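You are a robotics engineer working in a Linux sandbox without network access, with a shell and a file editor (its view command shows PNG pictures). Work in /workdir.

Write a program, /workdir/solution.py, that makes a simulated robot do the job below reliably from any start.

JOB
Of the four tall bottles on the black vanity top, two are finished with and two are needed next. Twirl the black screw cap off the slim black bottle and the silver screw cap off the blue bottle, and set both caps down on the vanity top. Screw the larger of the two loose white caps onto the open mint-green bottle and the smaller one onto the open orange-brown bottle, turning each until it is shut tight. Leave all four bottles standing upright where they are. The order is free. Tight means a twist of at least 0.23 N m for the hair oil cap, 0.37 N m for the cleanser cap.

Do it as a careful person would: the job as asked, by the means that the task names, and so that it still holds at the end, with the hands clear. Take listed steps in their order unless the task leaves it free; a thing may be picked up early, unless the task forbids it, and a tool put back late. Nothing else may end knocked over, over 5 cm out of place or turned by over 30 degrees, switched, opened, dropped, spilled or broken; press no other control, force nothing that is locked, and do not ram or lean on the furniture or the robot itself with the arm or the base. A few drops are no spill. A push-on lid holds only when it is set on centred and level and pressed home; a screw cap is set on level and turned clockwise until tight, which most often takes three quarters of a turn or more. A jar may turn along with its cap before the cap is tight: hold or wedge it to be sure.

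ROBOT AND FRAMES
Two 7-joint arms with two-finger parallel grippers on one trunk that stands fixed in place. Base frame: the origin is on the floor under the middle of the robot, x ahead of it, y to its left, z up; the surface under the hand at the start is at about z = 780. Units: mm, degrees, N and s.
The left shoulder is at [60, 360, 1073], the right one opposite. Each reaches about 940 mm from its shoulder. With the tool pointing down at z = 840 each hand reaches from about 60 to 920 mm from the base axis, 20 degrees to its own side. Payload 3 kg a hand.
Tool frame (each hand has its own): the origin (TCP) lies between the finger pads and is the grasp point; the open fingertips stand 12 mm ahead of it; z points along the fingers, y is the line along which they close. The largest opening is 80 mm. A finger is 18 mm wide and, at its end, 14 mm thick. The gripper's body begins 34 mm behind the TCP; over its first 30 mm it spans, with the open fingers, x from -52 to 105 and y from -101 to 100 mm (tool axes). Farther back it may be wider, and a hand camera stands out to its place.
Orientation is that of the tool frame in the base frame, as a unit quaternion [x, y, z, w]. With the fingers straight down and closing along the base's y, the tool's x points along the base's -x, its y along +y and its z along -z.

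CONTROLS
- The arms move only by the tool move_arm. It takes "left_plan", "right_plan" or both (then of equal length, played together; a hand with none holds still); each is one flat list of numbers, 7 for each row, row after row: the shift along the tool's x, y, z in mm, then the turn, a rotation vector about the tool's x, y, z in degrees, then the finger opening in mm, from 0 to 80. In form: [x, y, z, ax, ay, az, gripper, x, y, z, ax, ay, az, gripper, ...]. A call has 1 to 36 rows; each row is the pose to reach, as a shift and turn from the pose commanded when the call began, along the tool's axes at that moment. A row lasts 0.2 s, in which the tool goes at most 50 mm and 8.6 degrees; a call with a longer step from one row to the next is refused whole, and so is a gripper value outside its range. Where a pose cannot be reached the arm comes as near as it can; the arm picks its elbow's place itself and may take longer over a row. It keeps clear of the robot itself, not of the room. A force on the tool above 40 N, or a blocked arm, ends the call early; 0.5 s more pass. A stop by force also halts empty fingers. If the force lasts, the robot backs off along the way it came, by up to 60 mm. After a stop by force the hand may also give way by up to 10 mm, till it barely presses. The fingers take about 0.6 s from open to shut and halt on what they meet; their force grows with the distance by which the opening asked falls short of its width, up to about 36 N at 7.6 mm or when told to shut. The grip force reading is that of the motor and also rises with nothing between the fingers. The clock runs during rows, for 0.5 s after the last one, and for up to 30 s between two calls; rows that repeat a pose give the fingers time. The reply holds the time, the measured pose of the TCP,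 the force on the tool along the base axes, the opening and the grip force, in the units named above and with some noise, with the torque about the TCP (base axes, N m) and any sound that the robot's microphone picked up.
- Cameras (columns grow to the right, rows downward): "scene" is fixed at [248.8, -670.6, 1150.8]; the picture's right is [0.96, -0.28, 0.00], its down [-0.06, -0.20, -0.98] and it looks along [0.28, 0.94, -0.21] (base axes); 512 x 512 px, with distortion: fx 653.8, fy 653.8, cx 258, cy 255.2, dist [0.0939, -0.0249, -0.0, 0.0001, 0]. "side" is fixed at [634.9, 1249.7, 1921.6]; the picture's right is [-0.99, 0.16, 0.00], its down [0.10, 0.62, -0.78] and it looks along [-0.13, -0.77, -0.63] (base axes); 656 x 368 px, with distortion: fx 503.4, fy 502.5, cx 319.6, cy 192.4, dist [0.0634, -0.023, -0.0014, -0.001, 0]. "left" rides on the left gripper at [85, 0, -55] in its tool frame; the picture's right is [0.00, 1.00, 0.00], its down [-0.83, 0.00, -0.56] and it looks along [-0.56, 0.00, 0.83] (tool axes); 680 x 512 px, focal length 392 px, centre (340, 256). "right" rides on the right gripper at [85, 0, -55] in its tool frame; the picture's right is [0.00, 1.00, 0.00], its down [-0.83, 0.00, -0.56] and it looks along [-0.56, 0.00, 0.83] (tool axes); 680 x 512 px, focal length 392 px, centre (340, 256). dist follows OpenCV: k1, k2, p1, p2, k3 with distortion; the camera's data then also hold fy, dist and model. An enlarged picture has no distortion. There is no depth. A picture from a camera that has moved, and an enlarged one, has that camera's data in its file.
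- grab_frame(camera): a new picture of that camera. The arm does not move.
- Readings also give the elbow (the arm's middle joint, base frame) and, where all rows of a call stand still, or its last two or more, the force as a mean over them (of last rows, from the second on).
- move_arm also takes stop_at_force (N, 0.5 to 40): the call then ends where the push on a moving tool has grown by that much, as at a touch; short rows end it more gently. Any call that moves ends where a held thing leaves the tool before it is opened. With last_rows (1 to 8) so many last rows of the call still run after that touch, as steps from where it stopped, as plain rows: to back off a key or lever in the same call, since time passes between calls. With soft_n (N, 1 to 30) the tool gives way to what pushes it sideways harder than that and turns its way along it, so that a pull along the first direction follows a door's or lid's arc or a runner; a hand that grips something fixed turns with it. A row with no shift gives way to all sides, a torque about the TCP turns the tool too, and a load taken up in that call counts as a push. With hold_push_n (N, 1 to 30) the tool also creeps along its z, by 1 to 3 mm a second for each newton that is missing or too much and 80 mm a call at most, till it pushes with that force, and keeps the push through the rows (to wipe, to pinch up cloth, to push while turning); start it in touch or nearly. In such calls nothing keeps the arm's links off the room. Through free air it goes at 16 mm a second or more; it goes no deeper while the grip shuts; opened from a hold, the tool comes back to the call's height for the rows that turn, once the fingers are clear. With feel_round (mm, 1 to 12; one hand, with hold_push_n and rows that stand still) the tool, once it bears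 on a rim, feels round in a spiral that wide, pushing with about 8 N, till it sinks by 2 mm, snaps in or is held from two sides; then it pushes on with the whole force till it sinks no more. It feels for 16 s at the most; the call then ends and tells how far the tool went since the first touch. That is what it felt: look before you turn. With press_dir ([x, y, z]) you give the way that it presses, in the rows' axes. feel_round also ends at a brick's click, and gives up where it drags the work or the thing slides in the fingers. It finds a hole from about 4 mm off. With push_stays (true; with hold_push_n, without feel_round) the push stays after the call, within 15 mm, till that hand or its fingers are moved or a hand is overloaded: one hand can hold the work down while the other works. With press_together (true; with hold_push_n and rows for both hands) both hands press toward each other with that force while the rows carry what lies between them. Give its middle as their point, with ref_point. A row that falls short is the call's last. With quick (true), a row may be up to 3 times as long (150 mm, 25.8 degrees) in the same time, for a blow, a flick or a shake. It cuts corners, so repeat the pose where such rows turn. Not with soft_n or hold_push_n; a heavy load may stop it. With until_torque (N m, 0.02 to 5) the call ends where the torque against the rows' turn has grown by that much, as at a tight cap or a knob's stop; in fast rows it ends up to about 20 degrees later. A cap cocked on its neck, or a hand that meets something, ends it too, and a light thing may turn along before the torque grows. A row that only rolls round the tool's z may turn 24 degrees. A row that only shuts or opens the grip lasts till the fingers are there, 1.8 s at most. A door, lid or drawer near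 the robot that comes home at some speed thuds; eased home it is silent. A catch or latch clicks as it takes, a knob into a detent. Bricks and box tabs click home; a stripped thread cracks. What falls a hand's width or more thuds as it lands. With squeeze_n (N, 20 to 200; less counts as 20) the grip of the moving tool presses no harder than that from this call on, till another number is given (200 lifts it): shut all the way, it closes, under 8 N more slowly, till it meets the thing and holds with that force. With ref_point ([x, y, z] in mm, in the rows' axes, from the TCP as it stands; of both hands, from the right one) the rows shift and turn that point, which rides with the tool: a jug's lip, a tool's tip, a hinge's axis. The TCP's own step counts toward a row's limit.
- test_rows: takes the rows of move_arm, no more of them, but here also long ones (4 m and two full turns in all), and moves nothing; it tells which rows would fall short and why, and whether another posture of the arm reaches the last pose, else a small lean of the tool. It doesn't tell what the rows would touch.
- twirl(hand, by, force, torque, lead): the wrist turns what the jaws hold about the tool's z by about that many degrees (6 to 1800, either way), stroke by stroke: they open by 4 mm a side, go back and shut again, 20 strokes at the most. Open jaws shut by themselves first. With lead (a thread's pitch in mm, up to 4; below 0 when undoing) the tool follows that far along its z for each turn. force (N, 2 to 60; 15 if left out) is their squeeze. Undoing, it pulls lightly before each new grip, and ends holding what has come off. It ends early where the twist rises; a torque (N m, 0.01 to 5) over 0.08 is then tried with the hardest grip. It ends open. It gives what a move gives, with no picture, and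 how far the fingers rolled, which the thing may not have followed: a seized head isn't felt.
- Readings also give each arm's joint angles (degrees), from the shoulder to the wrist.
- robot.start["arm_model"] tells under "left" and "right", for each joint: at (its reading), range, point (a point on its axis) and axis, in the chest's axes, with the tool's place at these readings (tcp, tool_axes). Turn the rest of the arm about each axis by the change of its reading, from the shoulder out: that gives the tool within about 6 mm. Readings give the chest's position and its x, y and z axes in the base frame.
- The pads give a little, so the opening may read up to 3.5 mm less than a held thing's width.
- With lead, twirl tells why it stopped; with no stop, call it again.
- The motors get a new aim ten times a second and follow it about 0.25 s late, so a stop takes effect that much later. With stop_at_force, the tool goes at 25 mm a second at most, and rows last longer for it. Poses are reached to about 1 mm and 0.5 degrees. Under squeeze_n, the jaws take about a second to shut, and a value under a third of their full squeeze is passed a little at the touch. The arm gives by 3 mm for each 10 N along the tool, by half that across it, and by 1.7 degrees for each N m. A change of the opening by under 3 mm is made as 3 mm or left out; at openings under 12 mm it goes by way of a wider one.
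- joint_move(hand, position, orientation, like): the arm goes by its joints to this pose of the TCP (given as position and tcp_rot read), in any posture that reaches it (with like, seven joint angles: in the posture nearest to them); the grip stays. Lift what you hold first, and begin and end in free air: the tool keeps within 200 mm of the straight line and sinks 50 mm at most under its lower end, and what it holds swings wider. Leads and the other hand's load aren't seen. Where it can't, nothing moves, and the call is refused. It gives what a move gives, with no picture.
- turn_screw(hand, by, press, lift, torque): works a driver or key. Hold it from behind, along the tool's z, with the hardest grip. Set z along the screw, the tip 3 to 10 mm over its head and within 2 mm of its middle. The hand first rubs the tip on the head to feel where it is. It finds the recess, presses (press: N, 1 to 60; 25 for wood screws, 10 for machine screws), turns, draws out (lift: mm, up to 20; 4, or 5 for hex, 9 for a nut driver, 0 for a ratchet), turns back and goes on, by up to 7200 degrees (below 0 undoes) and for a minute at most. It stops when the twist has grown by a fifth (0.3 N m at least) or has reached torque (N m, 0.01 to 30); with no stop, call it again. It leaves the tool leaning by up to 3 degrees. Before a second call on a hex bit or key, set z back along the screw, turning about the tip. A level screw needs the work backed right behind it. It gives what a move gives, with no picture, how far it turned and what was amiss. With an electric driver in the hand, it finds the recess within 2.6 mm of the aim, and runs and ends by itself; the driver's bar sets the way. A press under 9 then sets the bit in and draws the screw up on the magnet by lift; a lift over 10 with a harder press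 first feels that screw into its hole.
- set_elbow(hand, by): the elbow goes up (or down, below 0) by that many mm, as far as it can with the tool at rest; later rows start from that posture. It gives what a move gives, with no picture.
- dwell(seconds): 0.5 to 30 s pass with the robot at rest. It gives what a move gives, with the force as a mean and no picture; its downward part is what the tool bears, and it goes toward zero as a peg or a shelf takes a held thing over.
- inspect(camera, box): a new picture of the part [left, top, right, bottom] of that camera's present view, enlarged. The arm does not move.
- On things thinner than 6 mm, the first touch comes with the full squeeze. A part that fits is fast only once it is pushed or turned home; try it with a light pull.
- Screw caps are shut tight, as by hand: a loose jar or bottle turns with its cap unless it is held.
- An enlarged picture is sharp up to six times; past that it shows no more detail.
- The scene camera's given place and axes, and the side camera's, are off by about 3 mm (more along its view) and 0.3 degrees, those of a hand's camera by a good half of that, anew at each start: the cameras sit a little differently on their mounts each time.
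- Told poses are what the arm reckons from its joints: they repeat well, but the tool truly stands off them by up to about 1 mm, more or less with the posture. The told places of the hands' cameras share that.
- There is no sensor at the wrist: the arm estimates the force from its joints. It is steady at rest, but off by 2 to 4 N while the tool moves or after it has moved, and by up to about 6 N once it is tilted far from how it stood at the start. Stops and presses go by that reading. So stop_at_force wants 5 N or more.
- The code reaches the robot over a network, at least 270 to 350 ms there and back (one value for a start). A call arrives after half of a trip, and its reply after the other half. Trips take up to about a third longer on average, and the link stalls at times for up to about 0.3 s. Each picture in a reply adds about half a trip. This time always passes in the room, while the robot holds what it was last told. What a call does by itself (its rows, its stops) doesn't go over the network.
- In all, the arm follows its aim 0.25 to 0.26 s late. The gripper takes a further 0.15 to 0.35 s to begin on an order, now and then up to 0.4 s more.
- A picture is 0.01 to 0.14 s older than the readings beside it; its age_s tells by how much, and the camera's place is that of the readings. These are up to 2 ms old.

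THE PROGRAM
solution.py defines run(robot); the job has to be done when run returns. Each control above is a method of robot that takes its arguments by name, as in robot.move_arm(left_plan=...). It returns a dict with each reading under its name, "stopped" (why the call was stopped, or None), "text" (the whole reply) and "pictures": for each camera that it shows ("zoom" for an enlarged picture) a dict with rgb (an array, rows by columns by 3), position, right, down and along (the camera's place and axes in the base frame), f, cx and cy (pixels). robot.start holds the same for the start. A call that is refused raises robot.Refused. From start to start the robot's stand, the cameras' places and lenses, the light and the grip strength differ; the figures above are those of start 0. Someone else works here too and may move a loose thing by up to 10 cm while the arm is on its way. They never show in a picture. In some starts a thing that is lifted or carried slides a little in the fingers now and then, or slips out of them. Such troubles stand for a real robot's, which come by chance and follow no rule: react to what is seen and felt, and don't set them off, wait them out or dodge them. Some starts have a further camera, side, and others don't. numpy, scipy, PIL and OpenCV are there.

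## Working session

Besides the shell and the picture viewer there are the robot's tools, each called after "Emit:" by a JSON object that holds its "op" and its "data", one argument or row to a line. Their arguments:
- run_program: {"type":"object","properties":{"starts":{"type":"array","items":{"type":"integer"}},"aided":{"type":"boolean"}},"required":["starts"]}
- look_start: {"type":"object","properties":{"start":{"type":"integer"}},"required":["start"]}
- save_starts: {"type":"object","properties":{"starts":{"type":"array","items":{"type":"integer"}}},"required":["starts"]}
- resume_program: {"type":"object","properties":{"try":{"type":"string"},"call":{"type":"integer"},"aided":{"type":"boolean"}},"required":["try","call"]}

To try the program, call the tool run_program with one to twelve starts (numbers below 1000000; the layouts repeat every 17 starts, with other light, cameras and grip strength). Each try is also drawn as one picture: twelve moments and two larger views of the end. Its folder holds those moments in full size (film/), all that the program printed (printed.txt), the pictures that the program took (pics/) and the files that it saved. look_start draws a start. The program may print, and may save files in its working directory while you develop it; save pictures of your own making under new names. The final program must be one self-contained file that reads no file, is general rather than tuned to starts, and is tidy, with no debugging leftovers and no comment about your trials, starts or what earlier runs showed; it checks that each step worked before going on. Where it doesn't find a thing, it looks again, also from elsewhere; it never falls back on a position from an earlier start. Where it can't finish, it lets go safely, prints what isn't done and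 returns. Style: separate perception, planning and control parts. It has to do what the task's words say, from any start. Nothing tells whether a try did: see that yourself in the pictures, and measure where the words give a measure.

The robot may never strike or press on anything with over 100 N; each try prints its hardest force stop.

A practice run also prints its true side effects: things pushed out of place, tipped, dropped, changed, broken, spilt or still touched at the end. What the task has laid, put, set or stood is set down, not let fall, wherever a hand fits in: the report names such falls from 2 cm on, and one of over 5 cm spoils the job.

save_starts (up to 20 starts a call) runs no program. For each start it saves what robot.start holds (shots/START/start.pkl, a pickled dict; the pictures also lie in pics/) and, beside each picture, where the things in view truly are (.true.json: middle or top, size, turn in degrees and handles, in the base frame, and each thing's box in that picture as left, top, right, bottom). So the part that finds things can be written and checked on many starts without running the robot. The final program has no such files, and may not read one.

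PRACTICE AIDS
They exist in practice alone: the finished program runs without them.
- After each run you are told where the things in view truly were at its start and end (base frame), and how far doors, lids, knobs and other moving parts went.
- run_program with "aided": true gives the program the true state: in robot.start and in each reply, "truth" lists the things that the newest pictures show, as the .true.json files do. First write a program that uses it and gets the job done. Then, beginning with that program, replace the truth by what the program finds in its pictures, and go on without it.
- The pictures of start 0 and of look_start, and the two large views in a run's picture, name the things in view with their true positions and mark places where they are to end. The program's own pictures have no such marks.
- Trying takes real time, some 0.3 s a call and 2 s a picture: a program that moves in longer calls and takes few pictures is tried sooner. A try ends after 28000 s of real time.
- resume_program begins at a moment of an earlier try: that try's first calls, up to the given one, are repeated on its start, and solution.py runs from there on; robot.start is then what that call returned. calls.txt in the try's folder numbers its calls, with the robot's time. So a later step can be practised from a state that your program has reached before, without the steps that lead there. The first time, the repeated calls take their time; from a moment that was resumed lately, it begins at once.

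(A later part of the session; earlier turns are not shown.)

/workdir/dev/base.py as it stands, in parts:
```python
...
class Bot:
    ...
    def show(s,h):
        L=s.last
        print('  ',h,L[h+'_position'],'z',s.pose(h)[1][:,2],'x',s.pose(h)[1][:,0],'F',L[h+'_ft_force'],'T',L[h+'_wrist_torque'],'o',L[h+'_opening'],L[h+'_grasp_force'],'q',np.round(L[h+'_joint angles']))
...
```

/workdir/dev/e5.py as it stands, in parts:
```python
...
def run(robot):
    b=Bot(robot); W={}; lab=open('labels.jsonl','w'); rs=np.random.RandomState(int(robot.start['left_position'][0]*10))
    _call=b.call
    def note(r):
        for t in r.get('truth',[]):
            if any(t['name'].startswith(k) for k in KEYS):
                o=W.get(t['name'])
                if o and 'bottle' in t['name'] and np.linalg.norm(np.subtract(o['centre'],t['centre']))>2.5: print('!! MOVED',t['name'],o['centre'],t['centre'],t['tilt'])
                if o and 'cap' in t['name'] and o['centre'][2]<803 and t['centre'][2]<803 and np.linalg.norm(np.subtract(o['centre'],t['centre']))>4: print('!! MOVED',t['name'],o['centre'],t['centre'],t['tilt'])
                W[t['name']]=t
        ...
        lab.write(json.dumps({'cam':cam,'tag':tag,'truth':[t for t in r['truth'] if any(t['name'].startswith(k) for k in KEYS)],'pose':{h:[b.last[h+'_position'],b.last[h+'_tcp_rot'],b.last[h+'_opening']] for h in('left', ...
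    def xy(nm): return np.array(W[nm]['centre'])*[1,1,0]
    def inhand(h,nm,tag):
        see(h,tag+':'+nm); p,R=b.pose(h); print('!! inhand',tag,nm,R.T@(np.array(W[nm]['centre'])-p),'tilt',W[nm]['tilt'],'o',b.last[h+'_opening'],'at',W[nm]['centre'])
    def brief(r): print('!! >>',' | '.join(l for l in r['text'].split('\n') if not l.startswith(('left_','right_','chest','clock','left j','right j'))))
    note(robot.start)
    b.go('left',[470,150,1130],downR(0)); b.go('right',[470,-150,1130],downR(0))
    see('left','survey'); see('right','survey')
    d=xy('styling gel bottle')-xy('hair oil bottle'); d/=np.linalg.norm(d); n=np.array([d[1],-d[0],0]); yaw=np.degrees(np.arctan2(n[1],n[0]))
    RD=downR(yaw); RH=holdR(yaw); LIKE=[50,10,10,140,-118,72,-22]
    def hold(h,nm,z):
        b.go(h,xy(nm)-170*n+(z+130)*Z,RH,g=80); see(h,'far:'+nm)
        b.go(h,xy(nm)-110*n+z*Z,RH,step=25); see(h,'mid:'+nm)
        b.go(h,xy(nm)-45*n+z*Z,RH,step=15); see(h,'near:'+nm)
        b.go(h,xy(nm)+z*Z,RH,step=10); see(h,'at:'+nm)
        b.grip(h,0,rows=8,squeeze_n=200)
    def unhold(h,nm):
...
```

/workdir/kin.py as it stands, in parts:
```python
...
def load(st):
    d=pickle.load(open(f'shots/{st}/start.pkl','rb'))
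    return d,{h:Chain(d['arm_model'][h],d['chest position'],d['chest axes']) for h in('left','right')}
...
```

```bash
cd /workdir; for s in 1 2 3 4; do echo == $s; grep '!!' runs/006_start$s/printed.txt | grep -v -E "gripped|put " | sed 's/!! //; s/stopped in row [0-9]* ([a-z]* hand): the force on the tool.*got/TOUCH/; s/the commanded pose is now.*one//; s/the twist at the wrist rose to the torque asked for/TORQUE/; s/it has come off its thread and is still held/OFF/' | cut -c1-170; done
```

```text
== 1
lost stopped in row 4 (right hand): the held thing left the tool;  [ 514.4 -140.3  873.7]
inhand lifted cleanser cap [ 0.43  0.41 74.7 ] tilt 0 o 0.0 at [514.0, -140.0, 799.0]
fell {'name': 'cleanser cap', 'centre': [514.0, -140.0, 799.0], 'size': [33.0, 33.0, 28.0], 'yaw': -94.0, 'tilt': 0, 'foot_top_z': [785.0, 813.0]}
inhand lifted cleanser cap [0.44 0.34 4.7 ] tilt 0 o 32.9 at [604.0, -146.0, 995.0]
inhand over cleanser cap [ 0.67 -0.23  4.4 ] tilt 0 o 32.9 at [600.0, -147.0, 962.0]
seat cleanser off [-3.37 -0.49  0.  ] 3.401639072605657 depth 0.5 TOUCH [-0.9, -1.0, 2.8]
inhand seated cleanser cap [ 0.76 -0.44  4.5 ] tilt 0 o 32.9 at [601.0, -146.0, 955.0]
>> fingers rolled: 331.0 | strokes: 4 | stopped: TORQUE
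end [605.0, -146.0, 937.0] 0 [605.0, -146.0, 863.0] -94.0 yaw0 -94.55635843848923
inhand lifted hair oil cap [0.22 0.18 5.  ] tilt 0 o 26.2 at [594.0, -276.0, 996.0]
inhand over hair oil cap [-0.34 -0.67  5.2 ] tilt 0 o 26.2 at [594.0, -276.0, 942.0]
seat hair oil off [0.63 0.3  0.  ] 0.7003342699078782 depth 9.200000000000045 TOUCH [-2.0, -0.6, 2.3]
inhand seated hair oil cap [ 0.19 -0.12  4.8 ] tilt 0 o 26.2 at [594.0, -276.0, 927.0]
>> fingers rolled: 264.0 | strokes: 5 | stopped: TORQUE
end [594.0, -276.0, 924.0] 0 [594.0, -276.0, 856.0] -95.0 yaw0 -94.55635843848923
>> fingers rolled: -440.0 | strokes: 3 | stopped: OFF
inhand lifted styling gel cap [ 0.55 -0.28  2.5 ] tilt 1 o 25.9 at [625.0, 113.0, 967.0]
inhand low styling gel cap [-0.01  0.02  2.5 ] tilt 1 o 25.9 at [535.0, 119.0, 813.0]
>> fingers rolled: -270.0 | strokes: 3 | stopped: OFF
inhand lifted toner cap [0.4  0.29 7.1 ] tilt 0 o 35.1 at [615.0, -17.0, 947.0]
inhand low toner cap [-0.46  0.15  6.7 ] tilt 0 o 35.1 at [527.0, -10.0, 814.0]
== 2
inhand lifted cleanser cap [-0.5  -0.83  5.8 ] tilt 0 o 32.7 at [586.0, -147.0, 994.0]
inhand over cleanser cap [-0.06 -0.49  5.5 ] tilt 1 o 32.7 at [586.0, -147.0, 961.0]
seat cleanser off [ 0.47 -0.03  0.  ] 0.47466004211999296 depth 14.0 TOUCH [-0.7, -0.1, -0.4]
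inhand seated cleanser cap [-0.38  0.25  4.  ] tilt 1 o 32.7 at [586.0, -146.0, 942.0]
>> fingers rolled: 342.0 | strokes: 4 | stopped: TORQUE
end [586.0, -146.0, 937.0] 0 [586.0, -147.0, 863.0] -97.0 yaw0 -96.6155722241505
inhand lifted hair oil cap [ 0.64 -0.61  6.9 ] tilt 0 o 26.2 at [570.0, -276.0, 993.0]
inhand over hair oil cap [0.02 0.12 5.7 ] tilt 0 o 26.2 at [571.0, -278.0, 941.0]
seat hair oil off [ 1.02 -2.56  0.  ] 2.7521820977605786 depth -0.10000000000002274 TOUCH [-0.9, 0.0, 2.6]
inhand seated hair oil cap [ 0.38 -0.32  6.1 ] tilt 0 o 26.2 at [571.0, -278.0, 935.0]
>> fingers rolled: 900.0 | strokes: 6
end [565.0, -275.0, 929.0] 33 [570.0, -275.0, 856.0] -96.0 yaw0 -96.6155722241505
>> fingers rolled: -270.0 | strokes: 3 | stopped: OFF
inhand lifted styling gel cap [ 0.55 -0.37  3.  ] tilt 0 o 26.0 at [615.0, 113.0, 965.0]
inhand low styling gel cap [-0.85 -0.41  3.4 ] tilt 0 o 26.0 at [527.0, 123.0, 812.0]
>> fingers rolled: -440.0 | strokes: 3 | stopped: OFF
inhand lifted toner cap [-0.26  0.4   7.  ] tilt 0 o 35.0 at [599.0, -15.0, 948.0]
inhand low toner cap [-0.1  -0.89  7.2 ] tilt 1 o 35.0 at [511.0, -7.0, 813.0]
== 3
inhand lifted cleanser cap [0.18 0.51 5.  ] tilt 1 o 32.9 at [569.0, -92.0, 995.0]
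inhand over cleanser cap [0.3  0.85 4.4 ] tilt 0 o 32.9 at [568.0, -88.0, 962.0]
seat cleanser off [0.31 2.48 0.  ] 2.49813926806486 depth 0.8999999999999773 TOUCH [-0.7, -1.3, 1.6]
inhand seated cleanser cap [0.42 1.05 4.1 ] tilt 0 o 32.9 at [568.0, -88.0, 955.0]
>> fingers rolled: 321.0 | strokes: 4 | stopped: TORQUE
end [569.0, -91.0, 937.0] 0 [569.0, -91.0, 863.0] -96.0 yaw0 -95.88598783302827
inhand lifted hair oil cap [0.33 0.55 5.3 ] tilt 0 o 25.9 at [557.0, -220.0, 995.0]
inhand over hair oil cap [0.64 0.84 6.  ] tilt 0 o 25.9 at [558.0, -222.0, 941.0]
seat hair oil off [ 2.07 -1.9   0.  ] 2.8160198031727353 depth 0.7999999999999545 TOUCH [0.1, -0.5, 1.5]
inhand seated hair oil cap [0.45 0.06 5.2 ] tilt 0 o 25.9 at [558.0, -222.0, 935.0]
>> fingers rolled: 332.0 | strokes: 4 | stopped: TORQUE
end [556.0, -221.0, 924.0] 0 [556.0, -221.0, 856.0] -96.0 yaw0 -95.88598783302827
>> fingers rolled: -270.0 | strokes: 3 | stopped: OFF
inhand lifted styling gel cap [-0.56 -0.45  3.1 ] tilt 0 o 25.9 at [597.0, 168.0, 965.0]
inhand low styling gel cap [-0.37  0.24  2.4 ] tilt 0 o 25.9 at [506.0, 176.0, 812.0]
>> fingers rolled: -440.0 | strokes: 3 | stopped: OFF
inhand lifted toner cap [-0.14  0.47  7.3 ] tilt 0 o 35.1 at [582.0, 39.0, 948.0]
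inhand low toner cap [0.67 0.5  7.7 ] tilt 1 o 35.1 at [492.0, 48.0, 812.0]
== 4
inhand lifted cleanser cap [0.29 0.33 5.  ] tilt 0 o 33.0 at [610.0, -50.0, 995.0]
inhand over cleanser cap [0.13 1.01 4.8 ] tilt 0 o 33.0 at [610.0, -49.0, 962.0]
seat cleanser off [-0.06  0.07  0.  ] 0.09519894910537652 depth 15.700000000000045 TOUCH [2.1, -0.3, 0.2]
inhand seated cleanser cap [-0.21 -0.12  4.3 ] tilt 0 o 33.0 at [610.0, -50.0, 940.0]
>> fingers rolled: 263.0 | strokes: 5 | stopped: the arm has no room for the strokes
end [608.0, -50.0, 937.0] 2 [610.0, -50.0, 863.0] -86.0 yaw0 -85.00483685336366
inhand lifted hair oil cap [1.37 0.42 5.5 ] tilt 0 o 26.2 at [620.0, -180.0, 994.0]
inhand over hair oil cap [0.85 0.67 6.4 ] tilt 0 o 26.2 at [619.0, -180.0, 941.0]
seat hair oil off [-0.53  0.48  0.  ] 0.7206946281168078 depth 0.39999999999997726 TOUCH [0.2, 0.3, 0.6]
inhand seated hair oil cap [0.66 0.56 5.6 ] tilt 0 o 26.2 at [619.0, -180.0, 935.0]
>> fingers rolled: 381.0 | strokes: 5 | stopped: TORQUE
end [621.0, -180.0, 924.0] 0 [621.0, -180.0, 856.0] -85.0 yaw0 -85.00483685336366
>> fingers rolled: -440.0 | strokes: 3 | stopped: OFF
inhand lifted styling gel cap [-0.26  0.53  2.  ] tilt 0 o 26.0 at [586.0, 209.0, 966.0]
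inhand low styling gel cap [0.43 0.94 2.4 ] tilt 1 o 26.0 at [497.0, 201.0, 813.0]
>> fingers rolled: -251.0 | strokes: 3 | stopped: OFF
inhand lifted toner cap [ 3.27 -0.2   8.92] tilt 1 o 34.7 at [598.0, 80.0, 948.0]
inhand low toner cap [3.65 0.93 8.29] tilt 1 o 34.7 at [507.0, 72.0, 813.0]
```

```bash
cd /workdir; grep -B12 -A3 "no room" runs/006_start4/printed.txt | cut -c1-260 | head -24; for s in 1 2 3 4; do grep -A1 "rolled: [0-9]" runs/006_start$s/printed.txt | grep right | cut -c1-200; done; ls runs/006_start4 runs/006_start4/pics | head -20
```

```text
   left [566.6, -53.8, 859.6] z [1.   0.09 0.  ] x [-0. -0.  1.] F [-0.3, -1.4, -0.4] T [-0.08, -0.32, 0.16] o 79.9 0.0 q [  30.   44.   25.  117. -130.   90.  -27.]
# 28 move_arm {} stopped: None pics [] t 43.9
   left [610.0, -50.0, 860.1] z [ 1.    0.09 -0.  ] x [0. 0. 1.] F [-0.8, -0.2, 0.3] T [0.11, -0.23, -0.07] o 79.9 0.2 q [  28.   46.   22.  112. -133.   85.  -29.]
# 30 move_arm {'squeeze_n': 200} stopped: None pics [] t 47.7
   left [609.8, -50.0, 860.1] z [ 1.    0.09 -0.  ] x [0. 0. 1.] F [-1.0, -0.5, 0.6] T [0.11, -0.24, -0.07] o 32.3 40.3 q [  28.   46.   22.  112. -133.   85.  -29.]
# 31 move_arm {} stopped: None pics [] t 49.2
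   right [610.2, -50.0, 966.8] z [ 0.  0. -1.] x [-1.   -0.09 -0.  ] F [-0.1, -0.3, 0.8] T [-0.12, 0.19, 0.28] o 33.0 39.7 q [ 17.  21.  13. 107.  -6.  53.  28.]
!! inhand over cleanser cap [0.13 1.01 4.8 ] tilt 0 o 33.0 at [610.0, -49.0, 962.0]
# 34 move_arm {'stop_at_force': 6} stopped: stopped in row 15 (right hand): the force on the tool changed by as much as was asked; the commanded pose now lies on the row's line, as far along as the tool got pics [] t 54.1
   right [609.8, -49.9, 944.3] z [-0. -0. -1.] x [-1.   -0.08  0.  ] F [2.1, -0.3, 0.2] T [-0.14, 0.43, 0.27] o 33.0 40.0 q [ 17.  23.  13. 108.  -6.  50.  29.]
!! seat cleanser off [-0.06  0.07  0.  ] 0.09519894910537652 depth 15.700000000000045 stopped in row 15 (right hand): the force on the tool changed by as much as was asked; the commanded pose now lies on the row's line, as far along as the tool got [2.1, -0.3,
!! inhand seated cleanser cap [-0.21 -0.12  4.3 ] tilt 0 o 33.0 at [610.0, -50.0, 940.0]
# 37 twirl {'hand': 'right', 'by': 900, 'force': 20, 'lead': 2.5, 'torque': 0.52} stopped: the arm has no room for the strokes pics [] t 108.8
!! >> fingers rolled: 263.0 | strokes: 5 | stopped: the arm has no room for the strokes
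   right [610.6, -42.5, 951.8] z [ 0. -0. -1.] x [ 0.39  0.92 -0.  ] F [1.2, 0.0, -0.5] T [-0.26, 0.14, 0.16] o 32.1 18.3 q [ 81.  39. -60. 104.  39.  60. 119.]
!! end [608.0, -50.0, 937.0] 2 [610.0, -50.0, 863.0] -86.0 yaw0 -85.00483685336366
# 39 move_arm {} stopped: None pics [] t 110.9
   right [604.4, -146.0, 957.5] z [-0. -0. -1.] x [-0.84 -0.55  0.  ] F [0.2, 0.0, -0.1] T [-0.03, 0.05, -0.01] o 50.8 0.1 q [  7.  14.  15. 118.  -5.  48.  -8.]
   right [593.8, -276.2, 929.1] z [-0. -0. -1.] x [-0.24 -0.97  0.  ] F [-2.3, -1.5, 0.6] T [0.19, -0.43, 0.0] o 41.0 0.1 q [ -4.  10.  12. 128.  -3.  42. -65.]
   right [586.7, -146.1, 944.8] z [ 0.01 -0.01 -1.  ] x [-0.99 -0.15 -0.01] F [-0.8, 0.5, 1.4] T [-0.03, -0.14, 0.06] o 50.0 0.0 q [ 10.  13.  12. 122.  -5.  45.  17.]
   right [569.6, -275.1, 942.7] z [-0.01 -0.01 -1.  ] x [-0.99  0.11  0.01] F [-1.2, 0.9, 0.8] T [-0.03, -0.26, 0.12] o 41.2 0.0 q [  5.   5.   4. 132.  -1.  43.  17.]
   right [569.7, -92.0, 957.5] z [ 0.  0. -1.] x [-0.75 -0.66 -0.  ] F [0.5, -1.0, 1.5] T [0.08, 0.06, 0.02] o 50.5 0.0 q [ 10.  13.  18. 120.  -5.  48. -10.]
   right [557.4, -221.3, 937.5] z [-0. -0. -1.] x [-0.94 -0.34  0.  ] F [-0.7, -0.8, -0.1] T [0.0, -0.02, -0.03] o 40.8 0.1 q [  6.   6.  10. 133.  -2.  41.  -4.]
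   right [610.6, -42.5, 951.8] z [ 0. -0. -1.] x [ 0.39  0.92 -0.  ] F [1.2, 0.0, -0.5] T [-0.26, 0.14, 0.16] o 32.1 18.3 q [ 81.  39. -60. 104.  39.  60. 119.]
   right [620.9, -180.4, 938.6] z [-0.    0.01 -1.  ] x [-0.93  0.37  0.  ] F [0.8, -0.4, 1.7] T [-0.25, 0.18, -0.01] o 41.7 0.1 q [ 37.  17. -20. 118.   9.  46.  33.]
runs/006_start4:
calls.txt
film
film.png
labels.jsonl
pics
printed.txt
solution.py

runs/006_start4/pics:
000_left.json
000_left.png
000_right.json
000_right.png
000_scene.json
000_scene.png
000_side.json
000_side.png
003_left.json
003_left.png
```

```bash
cd /workdir/dev; cat > data.py <<'E'
import json,glob,os,cv2,pickle,numpy as np
def loadpic(f):
    p=json.load(open(f[:-4]+'.json')); p['rgb']=cv2.imread(f)[:,:,::-1].copy(); p['file']=f
    for k in('position','right','down','along','dist'):
        if k in p: p[k]=np.array(p[k],float)
    return p
def index(run):
    fs=[f for f in sorted(glob.glob(f'/workdir/runs/{run}/pics/*.png')) if not os.path.basename(f).startswith('000')]
    L=[json.loads(l) for l in open(f'/workdir/runs/{run}/labels.jsonl')]
    assert len(fs)==len(L),(len(fs),len(L))
    for f,l in zip(fs,L):
        assert l['cam'] in f; l['file']=f; l['T']={t['name']:t for t in l['truth']}
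    return L
E
cat > prof.py <<'E'
from data import *
L=index('006_start3'); out=[]
for tag,nm in [('mid:styling gel bottle','styling gel bottle'),('after:styling gel bottle','styling gel bottle'),('mid:toner bottle','toner bottle'),('after:toner bottle','toner bottle'),('mid:cleanser bottle','cleanser bottle'),('mid:hair oil bottle','hair oil bottle'),('after:hair oil bottle','hair oil bottle'),('far:cleanser bottle','cleanser bottle')]:
    l=[l for l in L if l['tag']==tag][0]; p=loadpic(l['file']); c=np.array(l['T'][nm]['centre'])
    v=c-p['position']; v[2]=0; v/=np.linalg.norm(v); s=np.array([v[1],-v[0],0])
    S=8; u,z=np.meshgrid(np.arange(-25,25,1/S),np.arange(960,890,-1/S))
    X=c*[1,1,0]+u[...,None]*s+z[...,None]*[0,0,1.]-p['position']
    d=X@p['along']; im=cv2.remap(p['rgb'],(p['cx']-.5+p['f']*(X@p['right'])/d).astype('f4'),(p['cy']-.5+p['f']*(X@p['down'])/d).astype('f4'),cv2.INTER_CUBIC)
    im=(255*(im/255.)**0.6).astype('u1')
    for zz in range(890,960,5):
        y=int((960-zz)*S); cv2.line(im,(0,y),(20,y),(255,255,0)); cv2.putText(im,str(zz-785),(22,y+4),0,0.4,(255,255,0))
    for uu in range(-20,21,5): cv2.line(im,((uu+25)*S,0),((uu+25)*S,560),(255,255,0),1) if uu in(-10,10) else cv2.line(im,((uu+25)*S,0),((uu+25)*S,20),(255,255,0))
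    out.append(im)
cv2.imwrite('../v/a.png',np.vstack([np.hstack(out[:4]),np.hstack(out[4:])])[:,:,::-1])
E
python3 prof.py
```

```text
(no output)
```

View /workdir/v/a.png

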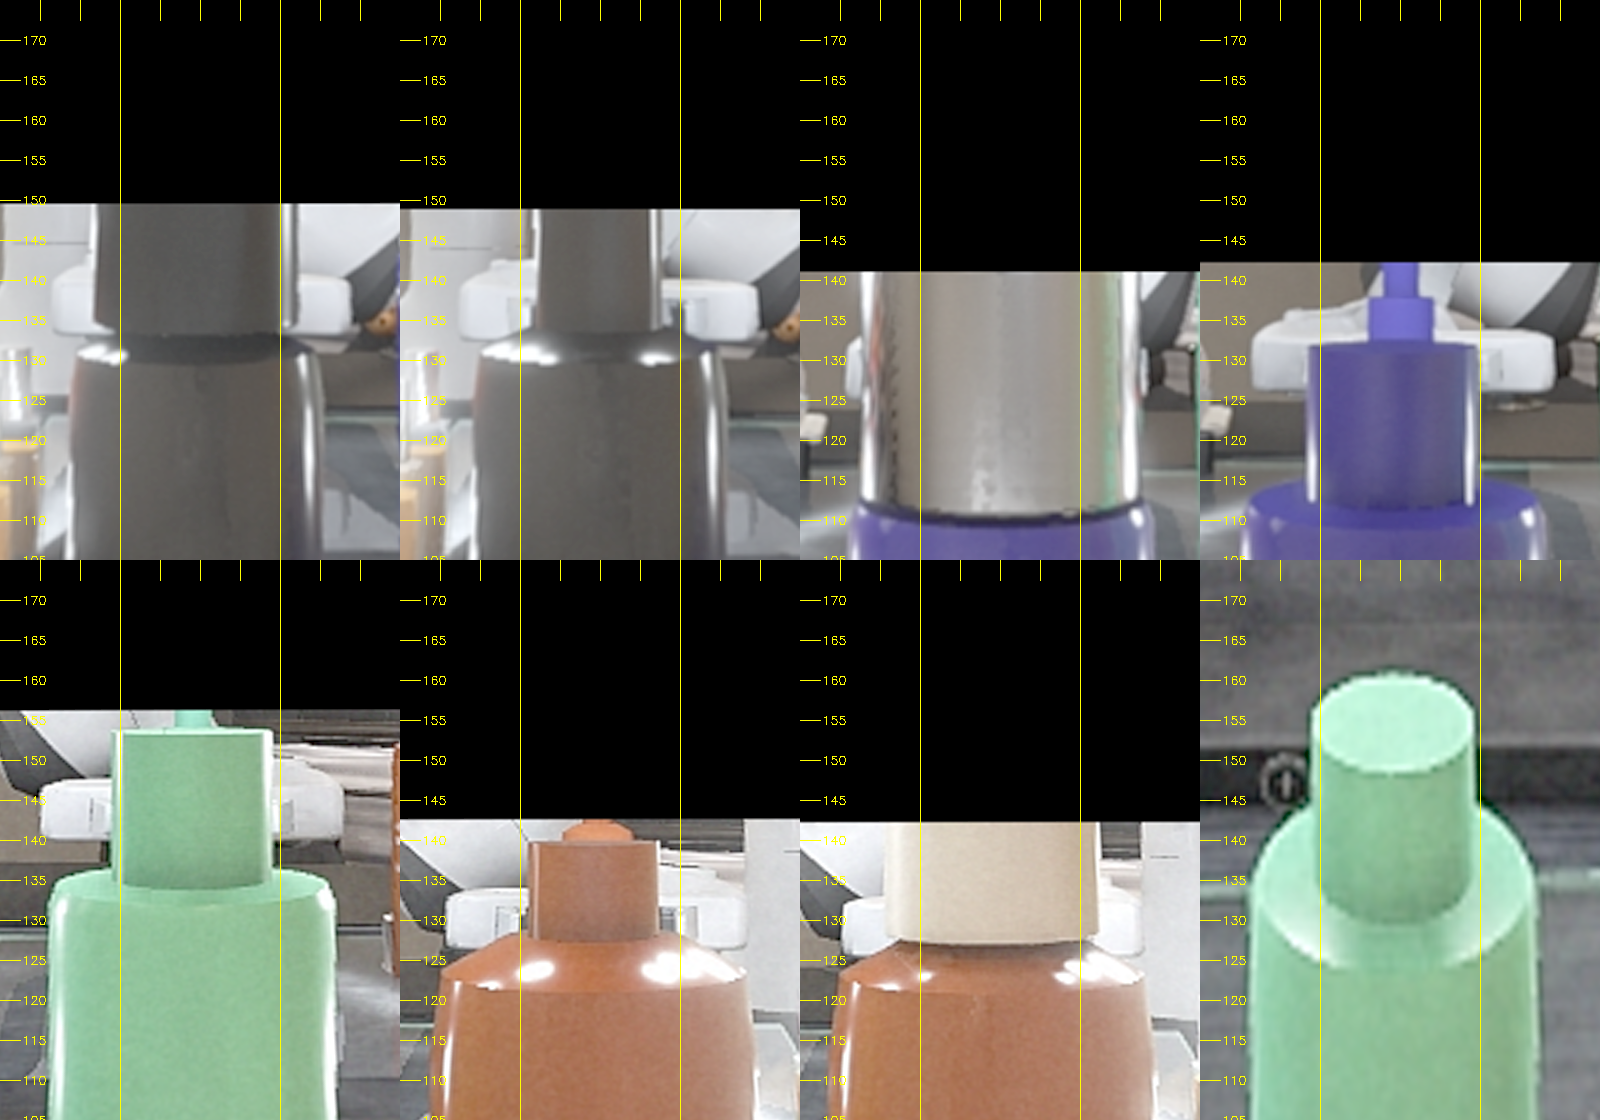

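```bash
cd /workdir/dev; cat > p0_head.py <<'E'
"""Uncap two bottles on a vanity top and screw the loose white caps onto two others.

One hand holds a bottle from the front while the other works on its cap from above.
The parts are: things, perception, planning, control, and the job itself.
Units are mm, degrees, N and N m; places are in the robot's base frame.
"""
from dataclasses import dataclass

import cv2
import numpy as np
from scipy.spatial.transform import Rotation

UP = np.array([0.0, 0.0, 1.0])
HANDS = ("left", "right")


# ------------------------------------------------------------------ things

TOP_Z = 785.0  # the glass plate that covers the vanity top


@dataclass(frozen=True)
class Cap:
    name: str
    colour: str
    radius: float
    height: float


@dataclass(frozen=True)
class Bottle:
    """Heights are above the foot; cap_rim is that of the cap's lower rim when it is shut."""
    name: str
    colour: str
    radius: float
    shoulder: float
    neck_radius: float
    neck_foot: float
    height: float
    cap: Cap
    cap_rim: float
    twist: float = 0.0  # the least twist that counts as tight


BLACK = Bottle("black bottle", "black", 15.5, 131, 7.8, 134, 152, Cap("black cap", "black", 12.9, 25), 135)
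BLUE = Bottle("blue bottle", "blue", 18.5, 112, 10.5, 114, 132, Cap("silver cap", "silver", 17.5, 30), 114)
GREEN = Bottle("green bottle", "green", 17.6, 135, 10.0, 138, 156, Cap("large white cap", "white", 16.5, 28), 138, 0.37)
ORANGE = Bottle("orange bottle", "orange", 20.0, 124, 8.2, 130, 142, Cap("small white cap", "white", 13.3, 16.4), 131, 0.23)
TO_CLOSE = (GREEN, ORANGE)
TO_OPEN = (BLACK, BLUE)
BOTTLES = TO_OPEN + TO_CLOSE


def unit(v):
    return v / np.maximum(np.linalg.norm(v, axis=-1, keepdims=True), 1e-9)


def at_height(place, z):
    return np.array([place[0], place[1], z], float)


def heading(yaw):
    """The level unit vector (or vectors) at this angle from the base's x."""
    yaw = np.radians(yaw)
    return np.stack([np.cos(yaw), np.sin(yaw), np.zeros_like(yaw)], -1)


def gap(a, b):
    """The level distance between two places."""
    return float(np.hypot(a[0] - b[0], a[1] - b[1]))


E
cat > p1_perc.py <<'E'
# -------------------------------------------------------------- perception

@dataclass(frozen=True)
class Part:
    """A cylinder of a thing, from low to high along the thing's axis, and which end rims show."""
    colour: str
    radius: float
    low: float
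    high: float
    low_rim: bool = True
    high_rim: bool = True


def cap_shape(cap):
    """A cap about its middle."""
    return [Part(cap.colour, cap.radius, -cap.height / 2, cap.height / 2)]


def head_shape(bottle, capped):
    """The cap on a bottle, or its bare neck, about the bottle's foot."""
    if capped:
        cap = bottle.cap
        return [Part(cap.colour, cap.radius, bottle.cap_rim, bottle.cap_rim + cap.height, low_rim=False)]
    return [Part(bottle.colour, bottle.neck_radius, bottle.height - 6, bottle.height, low_rim=False)]


def bottle_shape(bottle, capped):
    """A bottle about its foot."""
    return [Part(bottle.colour, bottle.radius, 1, bottle.shoulder - 3, high_rim=False)] + head_shape(bottle, capped)


class View:
    """A hand camera's picture, with what the hand's own fingers hide left out."""

    def __init__(self, picture, tcp, axes, opening):
        self.rgb = cv2.GaussianBlur(np.asarray(picture["rgb"], np.float32), (0, 0), 0.8)
        self.eye = np.asarray(picture["position"], float)
        self.frame = np.array([picture["right"], picture["down"], picture["along"]], float)
        self.focus = float(picture["f"])
        self.middle = np.array([picture["cx"], picture["cy"]]) - 0.5
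        self.tcp, self.axes = tcp, axes
        self.maps = {}
        self.open = np.zeros(self.rgb.shape[:2], np.uint8)
        self.open[2:-2, 2:-2] = 1
        inner = opening / 2
        for side in (-1, 1):
            self.hide([(x, side * (inner + y), z) for x in (-11, 11) for y in (-1, 15) for z in (-12, 13)])
            self.hide([(x, side * (inner + y), z) for x in (-12, 12)
                       for y, z in ((5, -8), (16, -8), (5, -45), (30, -45))])

    def hide(self, corners):
        """Leave out the convex body with these corners (tool axes)."""
        pixels = self.project(self.tcp + np.array(corners, float) @ self.axes.T)
        cv2.fillConvexPoly(self.open, cv2.convexHull(np.round(pixels).astype(np.int32)), 0)

    def project(self, points):
        local = (points - self.eye) @ self.frame.T
        return self.middle + self.focus * local[..., :2] / np.maximum(local[..., 2:], 1.0)

    def likeness(self, colour):
        """A map that falls by 1 or more across the edge of a thing of this colour."""
        if colour not in self.maps:
            red, green, blue = cv2.split(self.rgb)
            if colour == "green":
                value = np.clip((green - np.maximum(red, blue)) / (green + 20), 0, 0.22) / 0.11
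            elif colour == "blue":
                value = np.clip((blue - np.maximum(red, green)) / (blue + 20), 0, 0.5) / 0.22
            elif colour == "orange":
                value = np.clip((red - np.maximum(green, blue)) / (red + 20), 0.1, 0.55) / 0.22
            elif colour == "white":
                value = np.log(self.rgb.min(2) + 15) / 0.45
            elif colour == "black":
                value = -np.log(self.rgb.max(2) + 10) / 0.3
            else:
                value = np.log(self.rgb.mean(2) + 15) / 0.3
            self.maps[colour] = value.astype(np.float32)
        return self.maps[colour]

    @staticmethod
    def read(image, pixels, blend=cv2.INTER_LINEAR):
        flat = pixels.reshape(-1, 2).astype(np.float32)
        padded = np.vstack([flat, np.zeros((-len(flat) % 1024, 2), np.float32)]).reshape(-1, 1024, 2)
        return cv2.remap(image, padded, None, blend).ravel()[:len(flat)].reshape(pixels.shape[:-1])

    def shows(self, pixels):
        return self.read(self.open, pixels, cv2.INTER_NEAREST) > 0

    def drop(self, colour, inside, outside):
        """How far the likeness falls from inside to outside; polished silver may be lighter or darker."""
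        likeness = self.likeness(colour)
        fall = self.read(likeness, inside) - self.read(likeness, outside)
        return np.abs(fall) if colour == "silver" else fall


def outline(view, part, origins, axis, spacing):
    """Pixels on a cylinder's outline and their outward normals, for each origin: two arrays (n, k, 2)."""
    origins = np.atleast_2d(origins)[:, None]
    to_eye = view.eye - origins
    along = (to_eye @ axis)[..., None]
    across = to_eye - along * axis
    front = unit(across)
    side = np.cross(axis, front)
    graze = np.arccos(np.minimum(part.radius / np.maximum(np.linalg.norm(across, axis=-1, keepdims=True), 1e-6), 1))

    def spread(length):
        count = max(2, int(round(length / spacing)))
        return ((np.arange(count) + 0.5) / count)[None, :, None]

    points, tangents = [], []
    for sign in (-1, 1):
        heights = part.low + (part.high - part.low) * spread(part.high - part.low)
        points.append(origins + part.radius * (np.cos(graze) * front + sign * np.sin(graze) * side) + heights * axis)
        tangents.append(np.broadcast_to(axis, points[-1].shape))
    for shown, height, face_seen in ((part.low_rim, part.low, along < part.low),
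                                     (part.high_rim, part.high, along > part.high)):
        if shown:
            share = 2 * spread(np.pi * part.radius) - 1
            angle = np.where(face_seen, np.pi + (np.pi - graze) * share, graze * share)
            points.append(origins + part.radius * (np.cos(angle) * front + np.sin(angle) * side) + height * axis)
            tangents.append(np.cos(angle) * side - np.sin(angle) * front)
    points, tangents = np.concatenate(points, 1), np.concatenate(tangents, 1)
    pixels = view.project(points)
    normals = unit(view.project(points + 0.1 * tangents) - pixels)[..., ::-1] * [1, -1]
    outward = pixels - view.project(origins + (part.low + part.high) / 2 * axis)
    return pixels, normals * np.sign((normals * outward).sum(-1, keepdims=True))


def match(views, shape, origins, axis, slack):
    """For each origin, the share of the shape's outline that the views show as an edge, within slack mm."""
    total, weight = np.zeros(len(origins)), np.zeros(len(origins))
    for view in views:
        drops, seen = [], []
        for part in shape:
            pixels, normals = outline(view, part, origins, axis, min(10, (part.high - part.low) / 4 + 2))
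            depth = (origins + (part.low + part.high) / 2 * axis - view.eye) @ view.frame[2]
            reach = normals * np.maximum(slack * view.focus / np.maximum(depth, 30), 2)[:, None, None]
            drops.append(np.clip(view.drop(part.colour, pixels - reach, pixels + reach), -0.5, 1))
            seen.append(view.shows(pixels - reach) & view.shows(pixels + reach))
        drops, seen = np.concatenate(drops, 1), np.concatenate(seen, 1)
        share = seen.mean(1)
        trust = np.clip((share - 0.3) / 0.5, 0, 1)
        total += trust * (drops * seen).mean(1) / np.maximum(share, 0.01)
        weight += trust
    return total / np.maximum(weight, 0.6)


def edge_offsets(view, part, pixels, normals, reach):
    """Where the nearest clear edge lies along each normal (pixels), and how clear it is (0 to 1)."""
    steps = np.arange(-reach, reach + 0.01, 0.5)
    line = pixels[:, None] + steps[None, :, None] * normals[:, None]
    fall = view.drop(part.colour, line - 1.5 * normals[:, None], line + 1.5 * normals[:, None])
    best = np.argmax(fall * np.exp(-0.5 * (steps / reach) ** 2), 1)
    near = np.abs(steps - steps[best, None]) <= 1.5
    peak = fall[np.arange(len(fall)), best]
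    mass = np.maximum(fall - 0.5 * peak[:, None], 0) * near
    return (mass @ steps) / np.maximum(mass.sum(1), 1e-6), np.clip(peak / 0.5, 0, 1)


def fit(views, shape, pose_of, values, slack):
    """Adjust the values until the shape at pose_of(values) = (origin, axis) lies on the views' edges.

    Returns the values and the share of the visible outline that lies on an edge.
    """
    values = np.array(values, float)
    quality = 0.0
    for width in slack * np.array([1, 1, 0.6, 0.4, 0.25, 0.25]):
        slopes, offsets, weights, hits = [], [], [], []
        origin, axis = pose_of(values)
        for view in views:
            for part in shape:
                scale = view.focus / max((origin + part.high * axis - view.eye) @ view.frame[2], 30)
                spacing = max(0.5, min(2.0, (part.high - part.low) / 25))
                pixels, normals = (a[0] for a in outline(view, part, origin, axis, spacing))
                reach = np.ceil(max(2.5, width * scale))
                seen = view.shows(pixels - 3 * normals) & view.shows(pixels + 3 * normals)
                if seen.sum() < 8:
                    continue
                offset, clear = edge_offsets(view, part, pixels[seen], normals[seen], reach)
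                moved = [outline(view, part, *pose_of(values + 0.1 * step), spacing)[0][0] for step in np.eye(len(values))]
                slopes.append(np.stack([((m - pixels) * normals).sum(1)[seen] / 0.1 for m in moved], 1))
                offsets.append(offset)
                weights.append(clear / (1 + (offset / (0.5 * reach)) ** 2))
                hits.append(clear * (np.abs(offset) < max(1.5, 0.8 * scale)))
        if not slopes:
            return values, 0.0
        slopes, offsets, weights = (np.concatenate(a) for a in (slopes, offsets, weights))
        weighted = slopes.T * weights
        values += np.linalg.solve(weighted @ slopes + 0.05 * np.eye(len(values)), weighted @ offsets)
        quality = float(np.concatenate(hits).mean())
    return values, quality


def grid(middle, half_x, half_y, step):
    xs, ys = np.meshgrid(np.arange(-half_x, half_x + 0.1, step), np.arange(-half_y, half_y + 0.1, step))
    return np.stack([xs.ravel(), ys.ravel(), np.zeros(xs.size)], 1) + middle


def search(views, shape, origins, axis=UP):
    """The best of these origins for the shape, refined on the level: (origin, quality)."""
    scores = np.concatenate([match(views, shape, chunk, axis, 3.5)
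                             for chunk in np.array_split(origins, len(origins) // 4000 + 1)])
    best = origins[np.argmax(scores)]
    close = grid(best, 4, 4, 1.0)
    best = close[np.argmax(match(views, shape, close, axis, 1.5))]
    place, quality = fit(views, shape, lambda v: (at_height(v, best[2]), axis), best[:2], 2.5)
    origin = at_height(place, best[2])
    return origin, min(quality, float(match(views, shape, origin[None], axis, 2.5)[0]))


E
cat > t1.py <<'E'
import sys,time
exec(open('p0_head.py').read()+open('p1_perc.py').read())
from data import *
np.set_printoptions(precision=1,suppress=True,linewidth=200)
NM={BLACK:'styling gel',BLUE:'toner',GREEN:'cleanser',ORANGE:'hair oil'}
def view(l):
    p,q,o=l['pose'][l['cam']]; return View(loadpic(l['file']),np.array(p),Rotation.from_quat(q).as_matrix(),o)
def draw(v,items):
    im=np.ascontiguousarray((255*(v.rgb/255)**.7).astype('u1')[:,:,::-1]); im[v.open==0]//=2
    for shape,o,a in items:
        for part in shape:
            for px in outline(v,part,o,a,2)[0][0]: cv2.circle(im,tuple(np.round(px*16).astype(int)),12,(0,0,255),-1,cv2.LINE_AA,4)
    return im
if __name__=='__main__':
  for run in ['006_start1','006_start2','006_start3','006_start4']:
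    L=index(run); vs=[view(l) for l in L[:2]]; T={**L[0]['T'],**L[1]['T']}; t=time.time(); items=[]
    for b in BOTTLES:
        sh=bottle_shape(b,b in TO_OPEN); o,q=search(vs,sh,grid([600,0,TOP_Z],220,440,4)); items.append((sh,o,UP))
        print(run,b.name,(o-T[NM[b]+' bottle']['centre'])[:2],round(q,2))
    for b in TO_CLOSE:
        sh=cap_shape(b.cap); o,q=search(vs,sh,grid([600,0,TOP_Z+b.cap.height/2],220,440,4)); items.append((sh,o,UP))
        print(run,b.cap.name,(o-T[NM[b]+' cap']['centre'])[:2],round(q,2))
    print(time.time()-t)
  cv2.imwrite('../v/a.png',np.hstack([draw(v,items) for v in vs]))
E
python3 t1.py
```

```text
006_start1 black bottle [3.3 0.9] 0.69
006_start1 blue bottle [ 0.7 -0.2] 0.79
006_start1 green bottle [-1.  -0.3] 0.93
006_start1 orange bottle [ 2.9 -0.8] 0.51
006_start1 large white cap [-1.8  0.2] 0.86
006_start1 small white cap [0.2 2.2] 0.96
8.13057255744934
006_start2 black bottle [-0.4 -1.5] 0.8
006_start2 blue bottle [-0.9 -1.4] 0.91
006_start2 green bottle [-1.2  0.1] 0.83
006_start2 orange bottle [-0.  0.] 0.69
006_start2 large white cap [-0.4 -0.6] 0.99
006_start2 small white cap [ 328.1 -146.3] 0.55
7.033735036849976
006_start3 black bottle [ 2.6 -1. ] 0.76
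006_start3 blue bottle [ 2.2 -1.3] 0.88
006_start3 green bottle [ 3.2 -1.3] 0.85
006_start3 orange bottle [ 2.  -1.8] 0.63
006_start3 large white cap [ 2.4 -1.5] 0.9
006_start3 small white cap [ 1.9 -2.2] 1.0
8.433810710906982
006_start4 black bottle [-13.  -6.] 0.54
006_start4 blue bottle [-2. -0.] 0.79
006_start4 green bottle [-2.3  0.6] 0.9
006_start4 orange bottle [-1.6  2.2] 0.51
006_start4 large white cap [-0.4  0.5] 0.91
006_start4 small white cap [-0.7  0.7] 0.72
8.202702522277832
```

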